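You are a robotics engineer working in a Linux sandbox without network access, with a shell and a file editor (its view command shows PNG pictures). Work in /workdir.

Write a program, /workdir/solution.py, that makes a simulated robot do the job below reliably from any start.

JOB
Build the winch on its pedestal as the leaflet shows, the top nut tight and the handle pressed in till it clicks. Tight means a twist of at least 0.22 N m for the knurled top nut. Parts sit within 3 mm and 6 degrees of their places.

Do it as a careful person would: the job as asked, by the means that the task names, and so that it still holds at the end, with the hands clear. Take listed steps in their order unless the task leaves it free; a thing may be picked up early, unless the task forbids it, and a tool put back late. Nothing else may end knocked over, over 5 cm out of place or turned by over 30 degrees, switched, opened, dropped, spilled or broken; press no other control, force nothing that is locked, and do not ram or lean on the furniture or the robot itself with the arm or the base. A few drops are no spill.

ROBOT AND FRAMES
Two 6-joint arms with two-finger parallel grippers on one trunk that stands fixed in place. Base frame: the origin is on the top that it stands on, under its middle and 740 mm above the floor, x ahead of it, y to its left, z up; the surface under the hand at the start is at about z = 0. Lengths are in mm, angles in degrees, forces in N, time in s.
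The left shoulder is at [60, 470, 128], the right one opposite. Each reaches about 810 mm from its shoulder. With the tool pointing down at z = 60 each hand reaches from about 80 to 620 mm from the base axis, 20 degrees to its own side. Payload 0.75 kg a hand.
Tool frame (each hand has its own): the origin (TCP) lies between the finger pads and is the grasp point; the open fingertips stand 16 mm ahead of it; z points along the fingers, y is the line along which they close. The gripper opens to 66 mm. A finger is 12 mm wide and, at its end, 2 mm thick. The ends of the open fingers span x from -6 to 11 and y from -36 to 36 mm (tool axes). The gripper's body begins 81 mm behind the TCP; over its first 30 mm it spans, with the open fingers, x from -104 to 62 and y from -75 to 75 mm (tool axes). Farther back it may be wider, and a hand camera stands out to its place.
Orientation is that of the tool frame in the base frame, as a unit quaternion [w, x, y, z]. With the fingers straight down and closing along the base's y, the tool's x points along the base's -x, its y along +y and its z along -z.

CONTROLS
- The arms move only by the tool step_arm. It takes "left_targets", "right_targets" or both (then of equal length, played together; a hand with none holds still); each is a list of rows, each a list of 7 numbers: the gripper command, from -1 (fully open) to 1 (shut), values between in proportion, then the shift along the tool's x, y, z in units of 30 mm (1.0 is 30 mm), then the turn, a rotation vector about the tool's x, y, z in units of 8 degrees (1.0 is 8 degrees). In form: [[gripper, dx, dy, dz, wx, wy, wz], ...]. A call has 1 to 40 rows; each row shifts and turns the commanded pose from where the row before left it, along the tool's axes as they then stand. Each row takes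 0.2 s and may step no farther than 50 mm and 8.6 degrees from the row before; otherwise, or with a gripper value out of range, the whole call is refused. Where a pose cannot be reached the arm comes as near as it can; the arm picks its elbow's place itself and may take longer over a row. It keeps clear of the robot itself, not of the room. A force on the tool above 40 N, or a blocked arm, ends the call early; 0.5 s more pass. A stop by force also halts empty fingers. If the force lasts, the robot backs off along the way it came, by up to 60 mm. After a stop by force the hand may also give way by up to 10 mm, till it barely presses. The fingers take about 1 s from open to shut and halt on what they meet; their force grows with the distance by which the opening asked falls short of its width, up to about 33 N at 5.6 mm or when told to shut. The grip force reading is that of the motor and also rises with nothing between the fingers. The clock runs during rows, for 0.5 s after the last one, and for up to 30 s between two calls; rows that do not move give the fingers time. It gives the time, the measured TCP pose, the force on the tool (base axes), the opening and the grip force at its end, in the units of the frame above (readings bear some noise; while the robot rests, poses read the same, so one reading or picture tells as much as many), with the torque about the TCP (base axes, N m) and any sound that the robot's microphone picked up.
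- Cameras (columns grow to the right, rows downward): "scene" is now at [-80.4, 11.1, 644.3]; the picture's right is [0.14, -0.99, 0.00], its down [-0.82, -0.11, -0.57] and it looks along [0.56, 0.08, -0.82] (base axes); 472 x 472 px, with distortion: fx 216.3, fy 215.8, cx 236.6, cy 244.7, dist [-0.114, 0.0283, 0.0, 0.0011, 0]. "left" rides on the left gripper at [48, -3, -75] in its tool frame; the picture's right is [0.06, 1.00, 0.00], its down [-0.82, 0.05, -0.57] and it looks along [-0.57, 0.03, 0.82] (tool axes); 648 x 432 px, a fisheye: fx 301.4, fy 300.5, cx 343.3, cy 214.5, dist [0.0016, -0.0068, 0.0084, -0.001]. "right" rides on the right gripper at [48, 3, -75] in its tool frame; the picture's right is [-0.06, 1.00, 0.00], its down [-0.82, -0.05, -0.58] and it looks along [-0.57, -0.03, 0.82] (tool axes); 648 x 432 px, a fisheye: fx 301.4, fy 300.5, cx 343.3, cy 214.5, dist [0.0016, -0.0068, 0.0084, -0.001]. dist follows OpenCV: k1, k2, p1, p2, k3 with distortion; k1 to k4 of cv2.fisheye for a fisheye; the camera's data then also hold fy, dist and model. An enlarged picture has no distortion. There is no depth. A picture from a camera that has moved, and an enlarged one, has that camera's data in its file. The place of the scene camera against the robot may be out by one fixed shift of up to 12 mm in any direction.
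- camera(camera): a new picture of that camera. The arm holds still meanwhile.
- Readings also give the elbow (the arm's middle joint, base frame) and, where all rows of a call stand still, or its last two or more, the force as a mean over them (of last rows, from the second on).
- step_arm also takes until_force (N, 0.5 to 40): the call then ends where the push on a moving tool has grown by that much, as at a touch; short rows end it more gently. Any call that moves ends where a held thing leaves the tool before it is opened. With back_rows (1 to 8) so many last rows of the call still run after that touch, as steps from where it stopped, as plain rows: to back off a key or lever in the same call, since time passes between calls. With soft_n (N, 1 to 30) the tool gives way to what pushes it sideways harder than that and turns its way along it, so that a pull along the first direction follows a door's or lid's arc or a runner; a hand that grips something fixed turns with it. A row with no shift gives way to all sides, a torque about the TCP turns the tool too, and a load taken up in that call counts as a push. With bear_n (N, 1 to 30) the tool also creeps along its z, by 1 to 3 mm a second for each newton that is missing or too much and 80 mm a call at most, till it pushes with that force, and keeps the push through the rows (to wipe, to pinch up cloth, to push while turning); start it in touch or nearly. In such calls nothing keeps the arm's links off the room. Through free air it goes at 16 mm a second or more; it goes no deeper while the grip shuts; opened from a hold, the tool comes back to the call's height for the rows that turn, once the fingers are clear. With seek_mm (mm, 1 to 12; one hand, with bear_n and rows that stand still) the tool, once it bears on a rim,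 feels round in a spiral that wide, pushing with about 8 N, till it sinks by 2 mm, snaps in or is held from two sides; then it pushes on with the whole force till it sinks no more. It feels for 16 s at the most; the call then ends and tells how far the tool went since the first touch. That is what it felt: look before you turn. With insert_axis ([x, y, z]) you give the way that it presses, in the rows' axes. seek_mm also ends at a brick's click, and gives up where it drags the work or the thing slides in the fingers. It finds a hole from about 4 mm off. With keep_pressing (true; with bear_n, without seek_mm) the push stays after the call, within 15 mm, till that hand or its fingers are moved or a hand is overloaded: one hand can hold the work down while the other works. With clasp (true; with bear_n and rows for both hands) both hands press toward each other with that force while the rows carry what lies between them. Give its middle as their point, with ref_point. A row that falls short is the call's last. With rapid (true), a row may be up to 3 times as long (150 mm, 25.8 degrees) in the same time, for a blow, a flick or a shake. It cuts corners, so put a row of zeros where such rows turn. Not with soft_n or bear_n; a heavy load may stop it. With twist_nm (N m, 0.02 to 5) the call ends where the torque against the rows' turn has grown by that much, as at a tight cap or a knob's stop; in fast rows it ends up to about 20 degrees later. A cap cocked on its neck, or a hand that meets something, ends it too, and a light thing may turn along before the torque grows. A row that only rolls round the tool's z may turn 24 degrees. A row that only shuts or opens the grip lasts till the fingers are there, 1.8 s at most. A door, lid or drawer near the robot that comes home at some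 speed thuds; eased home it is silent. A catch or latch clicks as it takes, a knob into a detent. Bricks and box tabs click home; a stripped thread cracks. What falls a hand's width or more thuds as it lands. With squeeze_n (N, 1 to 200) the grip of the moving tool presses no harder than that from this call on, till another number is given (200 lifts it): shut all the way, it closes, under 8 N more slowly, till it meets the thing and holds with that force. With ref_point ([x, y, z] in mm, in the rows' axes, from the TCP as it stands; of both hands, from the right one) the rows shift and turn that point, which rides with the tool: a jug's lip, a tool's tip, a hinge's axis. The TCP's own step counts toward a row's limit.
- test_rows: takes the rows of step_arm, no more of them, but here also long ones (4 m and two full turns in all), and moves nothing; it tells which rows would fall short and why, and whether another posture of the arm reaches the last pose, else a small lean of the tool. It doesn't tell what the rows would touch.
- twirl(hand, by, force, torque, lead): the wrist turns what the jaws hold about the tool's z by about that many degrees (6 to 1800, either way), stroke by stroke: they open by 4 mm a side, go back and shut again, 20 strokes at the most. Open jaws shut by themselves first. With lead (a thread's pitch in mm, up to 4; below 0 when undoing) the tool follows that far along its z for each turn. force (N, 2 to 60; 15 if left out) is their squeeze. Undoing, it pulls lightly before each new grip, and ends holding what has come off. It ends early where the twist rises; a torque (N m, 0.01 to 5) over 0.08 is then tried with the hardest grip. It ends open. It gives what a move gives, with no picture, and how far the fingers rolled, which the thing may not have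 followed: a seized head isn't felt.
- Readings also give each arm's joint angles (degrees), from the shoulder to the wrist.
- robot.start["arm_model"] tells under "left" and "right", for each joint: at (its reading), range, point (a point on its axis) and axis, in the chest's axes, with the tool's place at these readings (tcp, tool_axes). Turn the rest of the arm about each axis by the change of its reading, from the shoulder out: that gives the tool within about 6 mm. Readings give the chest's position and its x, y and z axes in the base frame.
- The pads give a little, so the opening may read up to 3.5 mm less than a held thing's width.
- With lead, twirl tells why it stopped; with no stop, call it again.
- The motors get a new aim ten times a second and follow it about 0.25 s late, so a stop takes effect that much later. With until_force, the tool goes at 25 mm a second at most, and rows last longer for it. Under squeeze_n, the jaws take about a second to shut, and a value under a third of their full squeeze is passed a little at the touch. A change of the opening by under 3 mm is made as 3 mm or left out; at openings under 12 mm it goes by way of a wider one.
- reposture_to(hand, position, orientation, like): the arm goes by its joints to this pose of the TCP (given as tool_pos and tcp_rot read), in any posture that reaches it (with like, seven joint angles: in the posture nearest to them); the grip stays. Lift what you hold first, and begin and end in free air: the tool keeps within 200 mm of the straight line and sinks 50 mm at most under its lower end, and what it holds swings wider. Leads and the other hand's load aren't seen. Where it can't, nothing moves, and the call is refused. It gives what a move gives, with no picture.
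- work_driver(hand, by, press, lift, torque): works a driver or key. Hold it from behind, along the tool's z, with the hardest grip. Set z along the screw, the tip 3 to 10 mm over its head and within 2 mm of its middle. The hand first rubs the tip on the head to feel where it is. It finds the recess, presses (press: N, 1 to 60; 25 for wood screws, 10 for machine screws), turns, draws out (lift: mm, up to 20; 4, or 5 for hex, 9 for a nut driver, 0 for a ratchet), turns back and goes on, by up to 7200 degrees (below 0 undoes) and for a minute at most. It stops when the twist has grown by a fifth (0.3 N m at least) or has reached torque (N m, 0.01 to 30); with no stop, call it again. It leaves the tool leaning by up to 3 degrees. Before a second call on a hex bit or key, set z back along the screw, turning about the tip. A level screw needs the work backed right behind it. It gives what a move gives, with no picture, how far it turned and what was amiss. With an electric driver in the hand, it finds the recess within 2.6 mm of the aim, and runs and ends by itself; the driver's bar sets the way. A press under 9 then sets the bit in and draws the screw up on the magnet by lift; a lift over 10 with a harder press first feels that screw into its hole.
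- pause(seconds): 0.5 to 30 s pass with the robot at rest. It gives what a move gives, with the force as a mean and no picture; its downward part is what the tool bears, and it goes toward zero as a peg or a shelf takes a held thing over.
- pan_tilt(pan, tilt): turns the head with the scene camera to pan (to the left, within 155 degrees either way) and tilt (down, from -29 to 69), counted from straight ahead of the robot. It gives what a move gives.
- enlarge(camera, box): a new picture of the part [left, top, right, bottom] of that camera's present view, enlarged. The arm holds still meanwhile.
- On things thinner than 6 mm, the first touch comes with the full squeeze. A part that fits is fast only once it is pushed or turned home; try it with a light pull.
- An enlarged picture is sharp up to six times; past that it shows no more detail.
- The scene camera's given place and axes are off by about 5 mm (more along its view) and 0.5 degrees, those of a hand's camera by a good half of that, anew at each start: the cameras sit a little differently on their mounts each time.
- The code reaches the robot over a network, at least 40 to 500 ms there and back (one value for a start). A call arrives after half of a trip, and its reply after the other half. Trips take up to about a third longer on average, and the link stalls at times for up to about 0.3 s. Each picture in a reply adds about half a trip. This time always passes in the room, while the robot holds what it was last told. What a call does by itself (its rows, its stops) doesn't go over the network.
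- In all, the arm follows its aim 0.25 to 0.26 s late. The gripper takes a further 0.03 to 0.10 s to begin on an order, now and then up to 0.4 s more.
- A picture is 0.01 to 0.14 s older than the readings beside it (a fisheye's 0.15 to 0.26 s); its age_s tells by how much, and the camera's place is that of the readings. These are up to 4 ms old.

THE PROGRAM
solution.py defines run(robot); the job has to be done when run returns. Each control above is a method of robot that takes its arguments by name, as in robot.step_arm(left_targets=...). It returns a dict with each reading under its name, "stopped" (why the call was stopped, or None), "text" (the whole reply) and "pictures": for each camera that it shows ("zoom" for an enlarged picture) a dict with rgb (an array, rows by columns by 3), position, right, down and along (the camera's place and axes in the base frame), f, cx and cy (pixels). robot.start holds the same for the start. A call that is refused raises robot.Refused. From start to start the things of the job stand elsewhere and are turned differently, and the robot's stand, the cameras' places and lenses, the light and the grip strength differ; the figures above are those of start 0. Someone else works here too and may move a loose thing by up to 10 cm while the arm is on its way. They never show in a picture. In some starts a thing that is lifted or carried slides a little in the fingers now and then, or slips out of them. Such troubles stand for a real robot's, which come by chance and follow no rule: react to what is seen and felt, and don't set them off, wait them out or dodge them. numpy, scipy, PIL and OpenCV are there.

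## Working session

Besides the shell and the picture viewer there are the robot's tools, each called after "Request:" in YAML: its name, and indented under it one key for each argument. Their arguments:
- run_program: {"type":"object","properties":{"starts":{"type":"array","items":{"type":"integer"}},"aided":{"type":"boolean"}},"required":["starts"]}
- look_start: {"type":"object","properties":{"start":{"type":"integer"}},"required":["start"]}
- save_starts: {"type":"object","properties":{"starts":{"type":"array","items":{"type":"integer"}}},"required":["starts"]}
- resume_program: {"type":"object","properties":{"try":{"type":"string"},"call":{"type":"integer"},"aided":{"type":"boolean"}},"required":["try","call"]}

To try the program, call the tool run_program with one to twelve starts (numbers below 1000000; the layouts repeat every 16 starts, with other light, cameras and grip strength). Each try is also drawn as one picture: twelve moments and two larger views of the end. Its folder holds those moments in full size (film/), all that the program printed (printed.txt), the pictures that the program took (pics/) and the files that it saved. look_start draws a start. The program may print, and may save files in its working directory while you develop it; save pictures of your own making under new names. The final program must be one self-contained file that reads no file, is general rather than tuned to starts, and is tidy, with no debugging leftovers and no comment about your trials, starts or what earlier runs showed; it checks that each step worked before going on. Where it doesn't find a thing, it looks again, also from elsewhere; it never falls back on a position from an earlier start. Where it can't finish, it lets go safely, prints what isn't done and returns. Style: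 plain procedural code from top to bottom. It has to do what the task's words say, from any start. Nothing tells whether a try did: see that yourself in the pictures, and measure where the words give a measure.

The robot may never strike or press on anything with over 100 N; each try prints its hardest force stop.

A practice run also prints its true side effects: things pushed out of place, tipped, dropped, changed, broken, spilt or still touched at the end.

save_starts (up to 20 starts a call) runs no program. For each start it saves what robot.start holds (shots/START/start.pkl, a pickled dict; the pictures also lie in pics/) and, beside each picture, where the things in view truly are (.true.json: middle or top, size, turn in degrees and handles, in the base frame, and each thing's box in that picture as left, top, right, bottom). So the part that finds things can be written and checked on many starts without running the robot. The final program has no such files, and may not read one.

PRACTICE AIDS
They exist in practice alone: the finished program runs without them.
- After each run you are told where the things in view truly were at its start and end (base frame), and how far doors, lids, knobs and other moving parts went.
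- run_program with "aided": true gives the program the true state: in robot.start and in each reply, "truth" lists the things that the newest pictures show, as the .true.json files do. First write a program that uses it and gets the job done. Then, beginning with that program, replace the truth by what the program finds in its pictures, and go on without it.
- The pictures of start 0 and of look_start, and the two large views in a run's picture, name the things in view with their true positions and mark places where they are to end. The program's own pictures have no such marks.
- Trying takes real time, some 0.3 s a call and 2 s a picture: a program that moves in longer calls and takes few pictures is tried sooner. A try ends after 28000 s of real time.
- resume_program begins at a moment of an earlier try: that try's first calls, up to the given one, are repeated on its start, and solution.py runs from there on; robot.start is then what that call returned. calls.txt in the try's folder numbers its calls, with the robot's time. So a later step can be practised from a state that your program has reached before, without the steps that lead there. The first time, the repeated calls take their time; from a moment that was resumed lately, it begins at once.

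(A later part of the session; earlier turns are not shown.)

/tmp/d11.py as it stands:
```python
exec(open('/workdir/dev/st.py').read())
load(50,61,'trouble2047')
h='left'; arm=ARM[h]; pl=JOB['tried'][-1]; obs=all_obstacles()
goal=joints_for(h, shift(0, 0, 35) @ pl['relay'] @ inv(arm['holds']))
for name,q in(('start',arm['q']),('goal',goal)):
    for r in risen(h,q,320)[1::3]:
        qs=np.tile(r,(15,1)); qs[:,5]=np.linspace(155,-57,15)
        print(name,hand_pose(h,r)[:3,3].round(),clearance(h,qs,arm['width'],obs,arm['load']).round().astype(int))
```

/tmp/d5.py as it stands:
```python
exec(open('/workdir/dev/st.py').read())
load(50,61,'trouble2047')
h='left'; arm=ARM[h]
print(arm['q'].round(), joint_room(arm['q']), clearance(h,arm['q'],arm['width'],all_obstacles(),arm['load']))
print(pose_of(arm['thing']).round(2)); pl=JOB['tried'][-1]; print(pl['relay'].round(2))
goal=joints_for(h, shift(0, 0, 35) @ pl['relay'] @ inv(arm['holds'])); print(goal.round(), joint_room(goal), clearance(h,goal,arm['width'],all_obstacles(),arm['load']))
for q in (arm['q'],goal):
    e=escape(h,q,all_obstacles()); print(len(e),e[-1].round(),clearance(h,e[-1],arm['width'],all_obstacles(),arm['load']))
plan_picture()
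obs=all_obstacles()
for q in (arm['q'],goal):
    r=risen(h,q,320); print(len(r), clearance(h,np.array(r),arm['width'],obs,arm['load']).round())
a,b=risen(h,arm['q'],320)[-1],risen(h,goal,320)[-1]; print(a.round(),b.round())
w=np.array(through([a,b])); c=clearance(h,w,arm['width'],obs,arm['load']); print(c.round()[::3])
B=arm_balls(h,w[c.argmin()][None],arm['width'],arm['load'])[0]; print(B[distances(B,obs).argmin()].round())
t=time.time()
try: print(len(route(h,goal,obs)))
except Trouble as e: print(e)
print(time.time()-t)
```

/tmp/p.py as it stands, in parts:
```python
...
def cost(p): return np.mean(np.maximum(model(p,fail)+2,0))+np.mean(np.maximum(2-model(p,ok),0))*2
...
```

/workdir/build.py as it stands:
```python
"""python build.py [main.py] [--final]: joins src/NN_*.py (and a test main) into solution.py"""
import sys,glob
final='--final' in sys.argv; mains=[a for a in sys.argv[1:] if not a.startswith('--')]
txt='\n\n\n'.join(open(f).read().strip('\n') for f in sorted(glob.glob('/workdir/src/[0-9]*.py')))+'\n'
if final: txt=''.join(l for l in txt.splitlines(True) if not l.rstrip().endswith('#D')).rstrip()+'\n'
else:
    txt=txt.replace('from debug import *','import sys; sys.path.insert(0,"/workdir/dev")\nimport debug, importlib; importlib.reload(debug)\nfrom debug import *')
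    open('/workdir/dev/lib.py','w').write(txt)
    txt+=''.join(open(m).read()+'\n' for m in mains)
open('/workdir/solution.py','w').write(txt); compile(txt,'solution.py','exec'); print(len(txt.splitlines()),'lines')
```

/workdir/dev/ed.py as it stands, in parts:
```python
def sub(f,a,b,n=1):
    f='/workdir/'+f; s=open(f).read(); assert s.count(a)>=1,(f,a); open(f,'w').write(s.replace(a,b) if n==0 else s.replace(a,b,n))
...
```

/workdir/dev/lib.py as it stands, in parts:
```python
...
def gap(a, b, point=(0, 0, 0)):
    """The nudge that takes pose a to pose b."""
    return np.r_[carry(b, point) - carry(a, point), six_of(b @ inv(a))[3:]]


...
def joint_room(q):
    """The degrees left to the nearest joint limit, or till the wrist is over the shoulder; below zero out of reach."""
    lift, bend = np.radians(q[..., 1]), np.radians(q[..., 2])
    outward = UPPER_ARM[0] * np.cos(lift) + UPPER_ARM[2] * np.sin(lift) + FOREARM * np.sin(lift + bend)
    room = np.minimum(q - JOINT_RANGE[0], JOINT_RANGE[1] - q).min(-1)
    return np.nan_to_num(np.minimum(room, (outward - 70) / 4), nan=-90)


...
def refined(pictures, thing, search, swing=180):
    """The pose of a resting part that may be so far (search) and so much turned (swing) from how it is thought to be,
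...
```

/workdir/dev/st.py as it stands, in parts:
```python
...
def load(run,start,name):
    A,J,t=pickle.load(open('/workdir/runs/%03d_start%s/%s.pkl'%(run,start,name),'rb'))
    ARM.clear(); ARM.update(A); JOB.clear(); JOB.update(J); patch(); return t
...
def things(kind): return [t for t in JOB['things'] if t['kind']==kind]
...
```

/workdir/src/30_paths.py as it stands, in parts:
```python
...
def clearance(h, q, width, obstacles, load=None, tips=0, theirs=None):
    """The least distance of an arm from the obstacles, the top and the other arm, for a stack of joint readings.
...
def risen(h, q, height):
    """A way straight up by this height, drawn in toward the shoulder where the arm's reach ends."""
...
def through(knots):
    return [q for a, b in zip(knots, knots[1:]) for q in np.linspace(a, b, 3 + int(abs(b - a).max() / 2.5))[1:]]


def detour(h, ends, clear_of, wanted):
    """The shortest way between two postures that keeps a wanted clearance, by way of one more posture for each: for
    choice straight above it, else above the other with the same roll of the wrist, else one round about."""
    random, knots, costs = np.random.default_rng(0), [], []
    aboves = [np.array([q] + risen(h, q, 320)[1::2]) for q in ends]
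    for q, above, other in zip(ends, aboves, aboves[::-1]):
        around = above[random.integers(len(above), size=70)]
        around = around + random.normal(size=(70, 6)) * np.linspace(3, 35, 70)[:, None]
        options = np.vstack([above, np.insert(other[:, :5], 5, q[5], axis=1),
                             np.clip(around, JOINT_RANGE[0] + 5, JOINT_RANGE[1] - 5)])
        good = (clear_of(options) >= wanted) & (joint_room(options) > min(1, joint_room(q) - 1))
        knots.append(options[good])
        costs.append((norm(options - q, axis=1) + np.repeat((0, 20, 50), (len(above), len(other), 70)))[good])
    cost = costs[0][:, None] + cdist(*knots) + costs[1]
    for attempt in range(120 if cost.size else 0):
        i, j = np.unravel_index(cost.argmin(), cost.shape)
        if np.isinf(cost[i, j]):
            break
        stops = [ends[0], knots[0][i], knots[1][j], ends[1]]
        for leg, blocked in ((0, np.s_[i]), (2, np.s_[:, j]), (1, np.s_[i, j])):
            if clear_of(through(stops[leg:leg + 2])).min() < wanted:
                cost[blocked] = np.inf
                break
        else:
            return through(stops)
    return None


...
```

```bash
cd /workdir && cat > /tmp/e7.py <<'EOF'
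import sys; sys.path.insert(0,'dev')
from ed import *
sub('src/30_paths.py','''        stops = [ends[0], knots[0][i], knots[1][j], ends[1]]
''','''        stops = [ends[0], knots[0][i], knots[1][j], ends[1]]
        cost[i] += 8
        cost[:, j] += 8
''')
EOF
python /tmp/e7.py; python build.py; python /tmp/d5.py | tail -2; cat >> /tmp/d11.py <<'EOF'
A=[np.array([q]+risen(h,q,320)[1::2]) for q in (arm['q'],goal)]
cl=lambda w:clearance(h,np.array(w),arm['width'],obs,arm['load'])
for k in range(len(A[0])):
    r=A[0][k].copy(); r[5]=goal[5]
    print(k,A[0][k].round(),joint_room(r).round(),[cl(through(x)).min().round() for x in([arm['q'],A[0][k]],[A[0][k],r],[r,goal])])
EOF
python /tmp/d11.py | tail -9
```

```text
2726 lines
102
2.3663318157196045
0 [ 57.   7. 115.  -3.  62. 155.] 48.0 [np.float64(24.0), np.float64(-49.0), np.float64(-20.0)]
1 [ 57.   3. 112.  -3.  69. 154.] 55.0 [np.float64(31.0), np.float64(-49.0), np.float64(-6.0)]
2 [ 57.   1. 107.  -3.  77. 153.] 48.0 [np.float64(32.0), np.float64(-49.0), np.float64(0.0)]
3 [ 57.  -1. 101.  -3.  84. 153.] 41.0 [np.float64(32.0), np.float64(-31.0), np.float64(-2.0)]
4 [ 57.  -2.  94.  -3.  92. 152.] 33.0 [np.float64(31.0), np.float64(-20.0), np.float64(6.0)]
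5 [ 57.  -2.  87.  -3.  99. 152.] 26.0 [np.float64(31.0), np.float64(17.0), np.float64(12.0)]
6 [ 57.  -0.  77.  -3. 107. 151.] 18.0 [np.float64(30.0), np.float64(54.0), np.float64(16.0)]
7 [ 57.   2.  66.  -3. 116. 151.] 9.0 [np.float64(30.0), np.float64(72.0), np.float64(14.0)]
8 [ 57.   0.  60.  -4. 124. 150.] 1.0 [np.float64(30.0), np.float64(73.0), np.float64(22.0)]
```

```bash
cd /workdir && (OMP_NUM_THREADS=1 python dev/dry.py 0 1 8 13 > /tmp/dry_a.txt 2>&1 & OMP_NUM_THREADS=1 python dev/dry.py 0 3 10 14 > /tmp/dry_b.txt 2>&1; wait; cat /tmp/dry_a.txt /tmp/dry_b.txt); cat > /tmp/d12.py <<'EOF'
exec(open('/workdir/dev/st.py').read())
DBG['log']=open('/dev/null','w'); DBG['t0']=0; DBG['draw']=False
load(50,62,'step00'); good=things('handle')[0]['pose']
load(50,62,'trouble244'); t=things('handle')[0]; t['state']='loose'
for pair in((78,79),(79,80),(93,94)):
    ps=[pickle.load(open('/workdir/runs/050_start62/pk/%03d.pkl'%n,'rb')) for n in pair]
    t0=time.time(); f,s=refined(ps,t,10); print(pair,gap(good,f,(100,0,30)),round(s,2),time.time()-t0)
EOF
python /tmp/d12.py
```

```text
1 done 20 t 1430 cpu 76 relays ['gear', 'pawl', 'pawl', 'pawl'] []
8 done 20 t 1330 cpu 73 relays ['pawl', 'handle'] []
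13 done 20 t 1351 cpu 84 relays ['pawl', 'handle'] []
3 done 20 t 1340 cpu 49 relays ['pawl'] []
10 done 20 t 1367 cpu 60 relays ['pawl', 'pawl', 'feeder'] []
14 done 20 t 1423 cpu 85 relays ['pin', 'pawl', 'pawl', 'handle'] []
(78, 79) [ 0.34 -0.49 -1.04  1.07  0.52  1.04] 0.62 2.7850589752197266
(79, 80) [0.34 0.08 0.58 1.08 0.07 0.76] 0.56 2.7202844619750977
(93, 94) [-0.26  0.04  0.25 -0.13 -0.06  0.07] 0.62 2.6774821281433105
```

Request:
run_program:
  starts: [56,64,65,66,67,68,69,70]
  aided: true

```text
start 56: the program ran to its end; ended at 2479 s after 1233 calls; force stops 0; side effects: none; picture: runs/051_start56/film.png
truly, at the start (base frame, mm): gear pin middle [434.0, -210.0, 15.0], turned 99.0 degrees; gear middle [335.0, -80.0, 6.0], turned -84.0 degrees; gear pin middle [213.0, -59.0, 15.0], turned -95.0 degrees; gear middle [350.0, -320.0, 6.0], turned 149.0 degrees; pawl middle [314.0, -162.0, 7.0], turned -128.0 degrees; pawl middle [391.0, -234.0, 7.0], turned -167.0 degrees; pawl middle [283.0, 116.0, 7.0], turned -44.0 degrees; pawl middle [450.0, -91.0, 7.0], turned -72.0 degrees; drum washer middle [494.0, -186.0, 14.0], turned -91.0 degrees; roller cage middle [221.0, 97.0, 12.0], turned 148.0 degrees; roller cage middle [245.0, -119.0, 12.0], turned 93.0 degrees; spacer middle [147.0, -178.0, 5.0], turned 114.0 degrees; drum middle [386.0, 292.0, 50.0], turned -98.0 degrees; deep jaw middle [294.0, 514.0, 17.0], turned 79.0 degrees; stripper ring middle [253.0, 195.0, 5.0], turned 82.0 degrees; flat jaw middle [94.0, 272.0, 8.0], turned 87.0 degrees
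truly, at the end (base frame, mm): gear pin middle [380.0, 65.0, 40.0], turned 83.0 degrees; gear middle [380.0, 134.0, 43.0], turned -135.0 degrees; gear pin middle [380.0, 135.0, 40.0], turned -173.0 degrees; gear middle [381.0, 65.0, 43.0], turned 135.0 degrees; pawl middle [410.0, 122.0, 40.0], turned 141.0 degrees; pawl middle [351.0, 78.0, 40.0], turned -39.0 degrees; pawl middle [354.0, 100.0, 128.0], turned -90.0 degrees; roller cage middle [380.0, 100.0, 103.0], turned -155.0 degrees; roller cage middle [380.0, 100.0, 69.0], turned 114.0 degrees; spacer middle [380.0, 100.0, 86.0], turned 95.0 degrees; drum middle [380.0, 99.0, 76.0], turned -90.0 degrees; deep jaw middle [380.0, 100.0, 134.0], turned -58.0 degrees; stripper ring middle [380.0, 100.0, 145.0], turned 16.0 degrees; flat jaw middle [380.0, 100.0, 158.0], turned -61.0 degrees; feeder arm middle [363.0, 100.0, 170.0], turned -90.0 degrees; spindle middle [380.0, 100.0, 145.0], turned -11.0 degrees
done 20 real 1351 s troubles ['1626 the nut slipped out', '2142 the handle slipped out', '2286 the handle slipped out']

start 64: the program ran to its end; ended at 2403 s after 1292 calls; force stops 0; side effects: none; picture: runs/051_start64/film.png
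truly, at the start (base frame, mm): gear pin middle [648.0, -153.0, 15.0], turned 21.0 degrees; gear middle [524.0, 147.0, 6.0], turned 44.0 degrees; gear pin middle [369.0, -113.0, 15.0], turned 104.0 degrees; gear middle [314.0, -210.0, 6.0], turned 86.0 degrees; pawl middle [565.0, -144.0, 7.0], turned -152.0 degrees; pawl middle [433.0, -264.0, 7.0], turned 112.0 degrees; pawl middle [327.0, -155.0, 7.0], turned 128.0 degrees; pawl middle [283.0, -126.0, 7.0], turned -9.0 degrees; drum washer middle [495.0, -204.0, 15.0], turned -90.0 degrees; roller cage middle [386.0, -222.0, 12.0], turned -104.0 degrees; roller cage middle [632.0, -267.0, 12.0], turned -73.0 degrees; spacer middle [305.0, -289.0, 5.0], turned -46.0 degrees; drum middle [402.0, 284.0, 50.0], turned -89.0 degrees; deep jaw middle [340.0, 459.0, 17.0], turned 14.0 degrees; stripper ring middle [502.0, 48.0, 5.0], turned -38.0 degrees; flat jaw middle [272.0, 290.0, 8.0], turned 169.0 degrees
truly, at the end (base frame, mm): gear pin middle [380.0, 65.0, 40.0], turned 80.0 degrees; gear middle [379.0, 135.0, 43.0], turned 46.0 degrees; gear pin middle [380.0, 135.0, 40.0], turned 101.0 degrees; gear middle [380.0, 65.0, 43.0], turned 1.0 degrees; pawl middle [350.0, 78.0, 40.0], turned -39.0 degrees; pawl middle [409.0, 122.0, 40.0], turned 140.0 degrees; drum washer middle [380.0, 100.0, 54.0], turned -94.0 degrees; roller cage middle [380.0, 100.0, 69.0], turned -136.0 degrees; spacer middle [380.0, 100.0, 86.0], turned 131.0 degrees; drum middle [379.0, 101.0, 76.0], turned -90.0 degrees; deep jaw middle [380.0, 100.0, 134.0], turned -54.0 degrees; stripper ring middle [381.0, 99.0, 145.0], turned 68.0 degrees; flat jaw middle [380.0, 100.0, 158.0], turned 129.0 degrees; feeder arm middle [363.0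, 100.0, 170.0], turned -90.0 degrees; spindle middle [380.0, 100.0, 145.0], turned 152.0 degrees; knurled top nut middle [380.0, 100.0, 181.0], turned 56.0 degrees
done 20 real 1317 s troubles ['966 the drum is not where it was', '2220 the fingers do not get round the handle']

start 65: the program ran to its end; ended at 2247 s after 1085 calls; force stops 0; side effects: none; picture: runs/051_start65/film.png
truly, at the start (base frame, mm): gear pin middle [287.0, -99.0, 15.0], turned -4.0 degrees; gear middle [435.0, -32.0, 6.0], turned -163.0 degrees; gear pin middle [470.0, 75.0, 15.0], turned 6.0 degrees; gear middle [123.0, -144.0, 6.0], turned -110.0 degrees; pawl middle [481.0, 21.0, 7.0], turned -35.0 degrees; pawl middle [314.0, 170.0, 7.0], turned -18.0 degrees; pawl middle [362.0, -252.0, 7.0], turned 115.0 degrees; pawl middle [507.0, -26.0, 7.0], turned 158.0 degrees; drum washer middle [445.0, -254.0, 15.0], turned -90.0 degrees; roller cage middle [216.0, -61.0, 12.0], turned -11.0 degrees; roller cage middle [542.0, -284.0, 12.0], turned 161.0 degrees; spacer middle [357.0, -87.0, 5.0], turned 86.0 degrees; drum middle [350.0, 270.0, 50.0], turned -14.0 degrees; deep jaw middle [378.0, 467.0, 17.0], turned -54.0 degrees; stripper ring middle [130.0, 343.0, 5.0], turned 147.0 degrees; flat jaw middle [164.0, 25.0, 8.0], turned 94.0 degrees
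truly, at the end (base frame, mm): gear pin middle [330.0, 15.0, 40.0], turned 79.0 degrees; gear middle [329.0, 15.0, 43.0], turned -69.0 degrees; gear pin middle [330.0, 85.0, 40.0], turned -36.0 degrees; gear middle [330.0, 84.0, 43.0], turned -67.0 degrees; pawl middle [305.0, 48.0, 128.0], turned -90.0 degrees; pawl middle [360.0, 72.0, 40.0], turned 140.0 degrees; pawl middle [301.0, 28.0, 40.0], turned -39.0 degrees; pawl middle [357.0, 50.0, 128.0], turned 90.0 degrees; drum washer middle [330.0, 50.0, 54.0], turned 143.0 degrees; roller cage middle [330.0, 50.0, 69.0], turned 112.0 degrees; spacer middle [330.0, 50.0, 86.0], turned 101.0 degrees; drum middle [331.0, 50.0, 76.0], turned -88.0 degrees; deep jaw middle [330.0, 51.0, 134.0], turned 113.0 degrees; stripper ring middle [330.0, 51.0, 145.0], turned 72.0 degrees; flat jaw middle [330.0, 50.0, 158.0], turned -7.0 degrees; feeder arm middle [313.0, 49.0, 170.0], turned -89.0 degrees
done 20 real 1255 s troubles ['748 the cage is not under the hand']

start 66: the program ran to its end; ended at 2036 s after 1078 calls; force stops 0; side effects: none; picture: runs/051_start66/film.png
truly, at the start (base frame, mm): gear pin middle [319.0, -367.0, 15.0], turned 167.0 degrees; gear middle [539.0, -288.0, 6.0], turned -173.0 degrees; gear middle [507.0, -121.0, 6.0], turned -17.0 degrees; pawl middle [272.0, -248.0, 7.0], turned 91.0 degrees; pawl middle [344.0, -246.0, 7.0], turned 6.0 degrees; pawl middle [334.0, -152.0, 7.0], turned -161.0 degrees; pawl middle [250.0, -204.0, 7.0], turned -159.0 degrees; drum washer middle [445.0, -354.0, 15.0], turned -90.0 degrees; roller cage middle [441.0, 31.0, 12.0], turned -105.0 degrees; roller cage middle [139.0, -281.0, 12.0], turned -128.0 degrees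; spacer middle [267.0, -442.0, 5.0], turned -159.0 degrees; drum middle [299.0, 147.0, 50.0], turned 152.0 degrees; deep jaw middle [610.0, 273.0, 17.0], turned 4.0 degrees; stripper ring middle [88.0, 103.0, 5.0], turned 174.0 degrees; flat jaw middle [146.0, 311.0, 8.0], turned 63.0 degrees; feeder arm middle [134.0, -49.0, 5.0], turned 173.0 degrees
truly, at the end (base frame, mm): roller cage middle [330.0, -50.0, 103.0], turned -21.0 degrees; drum middle [330.0, -50.0, 76.0], turned 90.0 degrees; deep jaw middle [330.0, -50.0, 134.0], turned 10.0 degrees; stripper ring middle [329.0, -50.0, 145.0], turned -146.0 degrees; flat jaw middle [330.0, -50.0, 158.0], turned 145.0 degrees; feeder arm middle [313.0, -50.0, 170.0], turned -91.0 degrees; spindle middle [330.0, -50.0, 145.0], turned 16.0 degrees; knurled top nut middle [330.0, -50.0, 181.0], turned 149.0 degrees; lock-in handle middle [328.0, -147.0, 252.0], turned -91.0 degrees
done 20 real 1109 s troubles []

start 67: the program ran to its end; ended at 2324 s after 1149 calls; force stops 0; side effects: none; picture: runs/051_start67/film.png
truly, at the start (base frame, mm): gear pin middle [280.0, -337.0, 15.0], turned -103.0 degrees; gear middle [194.0, -27.0, 6.0], turned 163.0 degrees; gear pin middle [297.0, -362.0, 15.0], turned 86.0 degrees; gear middle [112.0, -277.0, 6.0], turned -21.0 degrees; pawl middle [313.0, -212.0, 7.0], turned -157.0 degrees; pawl middle [273.0, 43.0, 7.0], turned -75.0 degrees; pawl middle [184.0, -225.0, 7.0], turned 0.0 degrees; drum washer middle [495.0, -304.0, 15.0], turned -90.0 degrees; roller cage middle [505.0, -23.0, 12.0], turned 98.0 degrees; roller cage middle [275.0, -147.0, 12.0], turned 178.0 degrees; spacer middle [541.0, -396.0, 5.0], turned -115.0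 degrees; drum middle [399.0, 168.0, 50.0], turned -88.0 degrees; deep jaw middle [408.0, 297.0, 17.0], turned -95.0 degrees; stripper ring middle [137.0, 46.0, 5.0], turned 179.0 degrees; flat jaw middle [161.0, 338.0, 8.0], turned -104.0 degrees; feeder arm middle [381.0, -393.0, 5.0], turned -88.0 degrees
truly, at the end (base frame, mm): gear middle [380.0, 36.0, 43.0], turned 180.0 degrees; pawl middle [410.0, 21.0, 40.0], turned 140.0 degrees; roller cage middle [380.0, 0.0, 103.0], turned 148.0 degrees; drum middle [381.0, 0.0, 76.0], turned -90.0 degrees; deep jaw middle [380.0, 1.0, 134.0], turned 134.0 degrees; stripper ring middle [380.0, 1.0, 145.0], turned 59.0 degrees; flat jaw middle [380.0, 0.0, 158.0], turned 57.0 degrees; feeder arm middle [363.0, -1.0, 170.0], turned -90.0 degrees; spindle middle [380.0, 0.0, 145.0], turned 1.0 degrees; knurled top nut middle [380.0, 0.0, 181.0], turned -147.0 degrees; lock-in handle middle [380.0, -97.0, 252.0], turned -90.0 degrees
done 20 real 1441 s troubles ['1458 the feeder is not on its seat']

start 68: the program ran to its end; ended at 2594 s after 1237 calls; force stops 0; side effects: none; picture: runs/051_start68/film.png
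truly, at the start (base frame, mm): gear pin middle [565.0, 206.0, 15.0], turned -99.0 degrees; gear middle [344.0, -91.0, 6.0], turned 3.0 degrees; gear middle [595.0, -87.0, 6.0], turned 132.0 degrees; pawl middle [386.0, -23.0, 7.0], turned -94.0 degrees; pawl middle [415.0, -28.0, 7.0], turned -38.0 degrees; pawl middle [324.0, 59.0, 7.0], turned -25.0 degrees; pawl middle [262.0, 182.0, 7.0], turned -45.0 degrees; drum washer middle [495.0, -104.0, 15.0], turned -90.0 degrees; roller cage middle [224.0, -116.0, 12.0], turned 78.0 degrees; roller cage middle [210.0, 189.0, 12.0], turned -78.0 degrees; spacer middle [512.0, 123.0, 5.0], turned -87.0 degrees; drum middle [405.0, 370.0, 50.0], turned -177.0 degrees; deep jaw middle [408.0, 603.0, 17.0], turned -154.0 degrees; stripper ring middle [497.0, 239.0, 5.0], turned -128.0 degrees; flat jaw middle [209.0, 532.0, 8.0], turned -7.0 degrees; feeder arm middle [328.0, -170.0, 5.0], turned -34.0 degrees
truly, at the end (base frame, mm): gear pin middle [380.0, 165.0, 40.0], turned 164.0 degrees; gear middle [379.0, 235.0, 43.0], turned -22.0 degrees; pawl middle [409.0, 222.0, 40.0], turned 141.0 degrees; pawl middle [406.0, 200.0, 128.0], turned 90.0 degrees; pawl middle [351.0, 178.0, 40.0], turned -40.0 degrees; pawl middle [353.0, 199.0, 128.0], turned -90.0 degrees; roller cage middle [380.0, 200.0, 69.0], turned -157.0 degrees; roller cage middle [380.0, 200.0, 103.0], turned 97.0 degrees; spacer middle [380.0, 200.0, 86.0], turned 45.0 degrees; drum middle [380.0, 200.0, 76.0], turned -90.0 degrees; deep jaw middle [380.0, 200.0, 134.0], turned 13.0 degrees; stripper ring middle [380.0, 199.0, 145.0], turned 15.0 degrees; flat jaw middle [380.0, 201.0, 158.0], turned 152.0 degrees; feeder arm middle [364.0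, 200.0, 170.0], turned -90.0 degrees; spindle middle [380.0, 200.0, 145.0], turned 30.0 degrees; knurled top nut middle [380.0, 200.0, 181.0], turned 171.0 degrees
done 20 real 1373 s troubles ['283 the pin slipped out', '616 the gear slipped out', '1104 the spacer slipped out']

start 69: the program ran to its end; ended at 2860 s after 1427 calls; force stops 0; side effects: none; picture: runs/051_start69/film.png
truly, at the start (base frame, mm): gear pin middle [669.0, -297.0, 15.0], turned 116.0 degrees; gear middle [409.0, -248.0, 6.0], turned -153.0 degrees; gear middle [525.0, -53.0, 6.0], turned 93.0 degrees; pawl middle [442.0, -138.0, 7.0], turned -68.0 degrees; pawl middle [479.0, -66.0, 7.0], turned -30.0 degrees; pawl middle [289.0, -141.0, 7.0], turned 142.0 degrees; pawl middle [262.0, -347.0, 7.0], turned -31.0 degrees; drum washer middle [495.0, -304.0, 15.0], turned -90.0 degrees; roller cage middle [154.0, -73.0, 12.0], turned 33.0 degrees; roller cage middle [261.0, -246.0, 12.0], turned -55.0 degrees; spacer middle [574.0, -278.0, 5.0], turned 154.0 degrees; drum middle [363.0, 189.0, 50.0], turned -174.0 degrees; deep jaw middle [129.0, 153.0, 17.0], turned -141.0 degrees; stripper ring middle [333.0, 460.0, 5.0], turned 173.0 degrees; flat jaw middle [182.0, 288.0, 8.0], turned 70.0 degrees; feeder arm middle [387.0, -381.0, 5.0], turned -85.0 degrees
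truly, at the end (base frame, mm): gear middle [381.0, -35.0, 43.0], turned -157.0 degrees; gear middle [379.0, 35.0, 43.0], turned 45.0 degrees; pawl middle [409.0, 22.0, 40.0], turned 140.0 degrees; pawl middle [353.0, 2.0, 128.0], turned -93.0 degrees; pawl middle [351.0, -22.0, 40.0], turned -39.0 degrees; drum washer middle [380.0, 0.0, 54.0], turned -82.0 degrees; drum middle [380.0, 0.0, 76.0], turned 87.0 degrees; deep jaw middle [379.0, 0.0, 134.0], turned -71.0 degrees; stripper ring middle [379.0, 0.0, 145.0], turned 1.0 degrees; flat jaw middle [380.0, 0.0, 158.0], turned 117.0 degrees; feeder arm middle [363.0, 0.0, 170.0], turned -90.0 degrees; spindle middle [380.0, 0.0, 145.0], turned -18.0 degrees; knurled top nut middle [380.0, 0.0, 181.0], turned -118.0 degrees; lock-in handle middle [380.0, -97.0, 252.0], turned -90.0 degrees
done 20 real 1622 s troubles ['284 the pin slipped out', '600 the pawl is not under the hand', '724 the pawl slipped out', '1100 the cage slipped out']

start 70: the program ran to its end; ended at 2546 s after 1334 calls; force stops 0; side effects: none; picture: runs/051_start70/film.png
truly, at the start (base frame, mm): gear pin middle [289.0, -93.0, 15.0], turned 40.0 degrees; gear middle [240.0, -108.0, 6.0], turned 94.0 degrees; gear pin middle [510.0, 130.0, 15.0], turned -6.0 degrees; gear middle [340.0, -93.0, 6.0], turned 117.0 degrees; pawl middle [320.0, -156.0, 7.0], turned 18.0 degrees; pawl middle [282.0, -179.0, 7.0], turned 131.0 degrees; pawl middle [523.0, 15.0, 7.0], turned -71.0 degrees; pawl middle [257.0, -251.0, 7.0], turned 123.0 degrees; drum washer middle [445.0, -254.0, 15.0], turned -90.0 degrees; roller cage middle [406.0, -344.0, 12.0], turned -40.0 degrees; roller cage middle [287.0, -313.0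, 12.0], turned 178.0 degrees; spacer middle [539.0, -236.0, 5.0], turned -57.0 degrees; drum middle [306.0, 270.0, 50.0], turned -84.0 degrees; deep jaw middle [286.0, 465.0, 17.0], turned 90.0 degrees; stripper ring middle [146.0, 36.0, 5.0], turned 35.0 degrees; flat jaw middle [110.0, 274.0, 8.0], turned 126.0 degrees
truly, at the end (base frame, mm): gear pin middle [330.0, 15.0, 40.0], turned 124.0 degrees; gear middle [329.0, 85.0, 43.0], turned 45.0 degrees; gear pin middle [330.0, 85.0, 40.0], turned -119.0 degrees; gear middle [330.0, 15.0, 43.0], turned 110.0 degrees; pawl middle [300.0, 28.0, 40.0], turned -39.0 degrees; pawl middle [356.0, 51.0, 128.0], turned 90.0 degrees; pawl middle [304.0, 52.0, 128.0], turned -90.0 degrees; pawl middle [359.0, 72.0, 40.0], turned 141.0 degrees; drum washer middle [330.0, 50.0, 54.0], turned 137.0 degrees; roller cage middle [330.0, 50.0, 103.0], turned -92.0 degrees; roller cage middle [330.0, 50.0, 69.0], turned -90.0 degrees; drum middle [330.0, 51.0, 76.0], turned -91.0 degrees; deep jaw middle [330.0, 50.0, 134.0], turned 166.0 degrees; stripper ring middle [329.0, 50.0, 145.0], turned -155.0 degrees; flat jaw middle [330.0, 50.0, 158.0], turned -4.0 degrees; feeder arm middle [313.0, 50.0, 170.0], turned -90.0 degrees
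done 20 real 1446 s troubles ['263 the pin slipped out', '407 the pin is not where it was', '1759 the feeder slipped out']
```

```bash
cd /workdir; ls; wc -l src/*.py solution.py; ls runs | tail -10
```

```text
build.py
dev
pics
runs
shots
solution.py
src
start0
t
v
   169 src/00_head.py
    78 src/10_geometry.py
   207 src/20_arm.py
   176 src/30_paths.py
   228 src/40_vision.py
   167 src/50_calibrate.py
    39 src/55_pedestal.py
   292 src/60_parts.py
   263 src/65_survey.py
   338 src/70_plan.py
   493 src/80_handle.py
   178 src/85_hunt.py
    88 src/90_run.py
  2726 solution.py
  5442 total
051_start56
051_start64
051_start65
051_start66
051_start67
051_start68
051_start69
051_start70
anypose0.pkl
anypose1.pkl
```

```bash
cd /workdir; cp -r src /tmp/src_ctx15_a; python build.py --final; python dev/lint.py; wc solution.py; cat build.py; cat dev/lint.py
```

```text
2682 lines
unused ['run']
pedestal_edges unused {'picture'} undefined  shadows 
finger_edges unused {'eye'} undefined  shadows 
long []
blank runs 0 lines 2682
  2682  17989 134764 solution.py
"""python build.py [main.py] [--final]: joins src/NN_*.py (and a test main) into solution.py"""
import sys,glob
final='--final' in sys.argv; mains=[a for a in sys.argv[1:] if not a.startswith('--')]
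txt='\n\n\n'.join(open(f).read().strip('\n') for f in sorted(glob.glob('/workdir/src/[0-9]*.py')))+'\n'
if final: txt=''.join(l for l in txt.splitlines(True) if not l.rstrip().endswith('#D')).rstrip()+'\n'
else:
    txt=txt.replace('from debug import *','import sys; sys.path.insert(0,"/workdir/dev")\nimport debug, importlib; importlib.reload(debug)\nfrom debug import *')
    open('/workdir/dev/lib.py','w').write(txt)
    txt+=''.join(open(m).read()+'\n' for m in mains)
open('/workdir/solution.py','w').write(txt); compile(txt,'solution.py','exec'); print(len(txt.splitlines()),'lines')
import ast,re,collections,builtins,sys
src=open('/workdir/solution.py').read(); T=ast.parse(src); L=src.splitlines()
names=collections.Counter(n.id for n in ast.walk(T) if isinstance(n,ast.Name) and isinstance(n.ctx,ast.Load))
top=set()
for n in T.body:
    if isinstance(n,(ast.FunctionDef,ast.ClassDef)): top.add(n.name)
    elif isinstance(n,ast.Assign): top|={x.id for t in n.targets for x in ast.walk(t) if isinstance(x,ast.Name)}
    elif isinstance(n,(ast.Import,ast.ImportFrom)): top|={a.asname or a.name for a in n.names}
print('unused',[t for t in top if not names[t]])
for f in T.body:
    if isinstance(f,ast.FunctionDef):
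        st={n.id for n in ast.walk(f) if isinstance(n,ast.Name) and isinstance(n.ctx,ast.Store)}|{a.arg for n in ast.walk(f) if isinstance(n,ast.arguments) for a in n.args+[n.vararg,n.kwarg] if a}|{n.name for n in ast.walk(f) if isinstance(n,(ast.FunctionDef,ast.ExceptHandler)) and n is not f and n.name}
        ld={n.id for n in ast.walk(f) if isinstance(n,ast.Name) and isinstance(n.ctx,ast.Load)}
        u=st-ld-{'_','attempt'}; d=ld-st-top-set(dir(builtins)); sh=st&top
        if u or d or sh: print(f.name,'unused',u or '','undefined',d or '','shadows',sh or '')
print('long',[(i+1,len(l)) for i,l in enumerate(L) if len(l)>120]); print('blank runs',len(re.findall(r'\n{4,}',src)),'lines',len(L))
```

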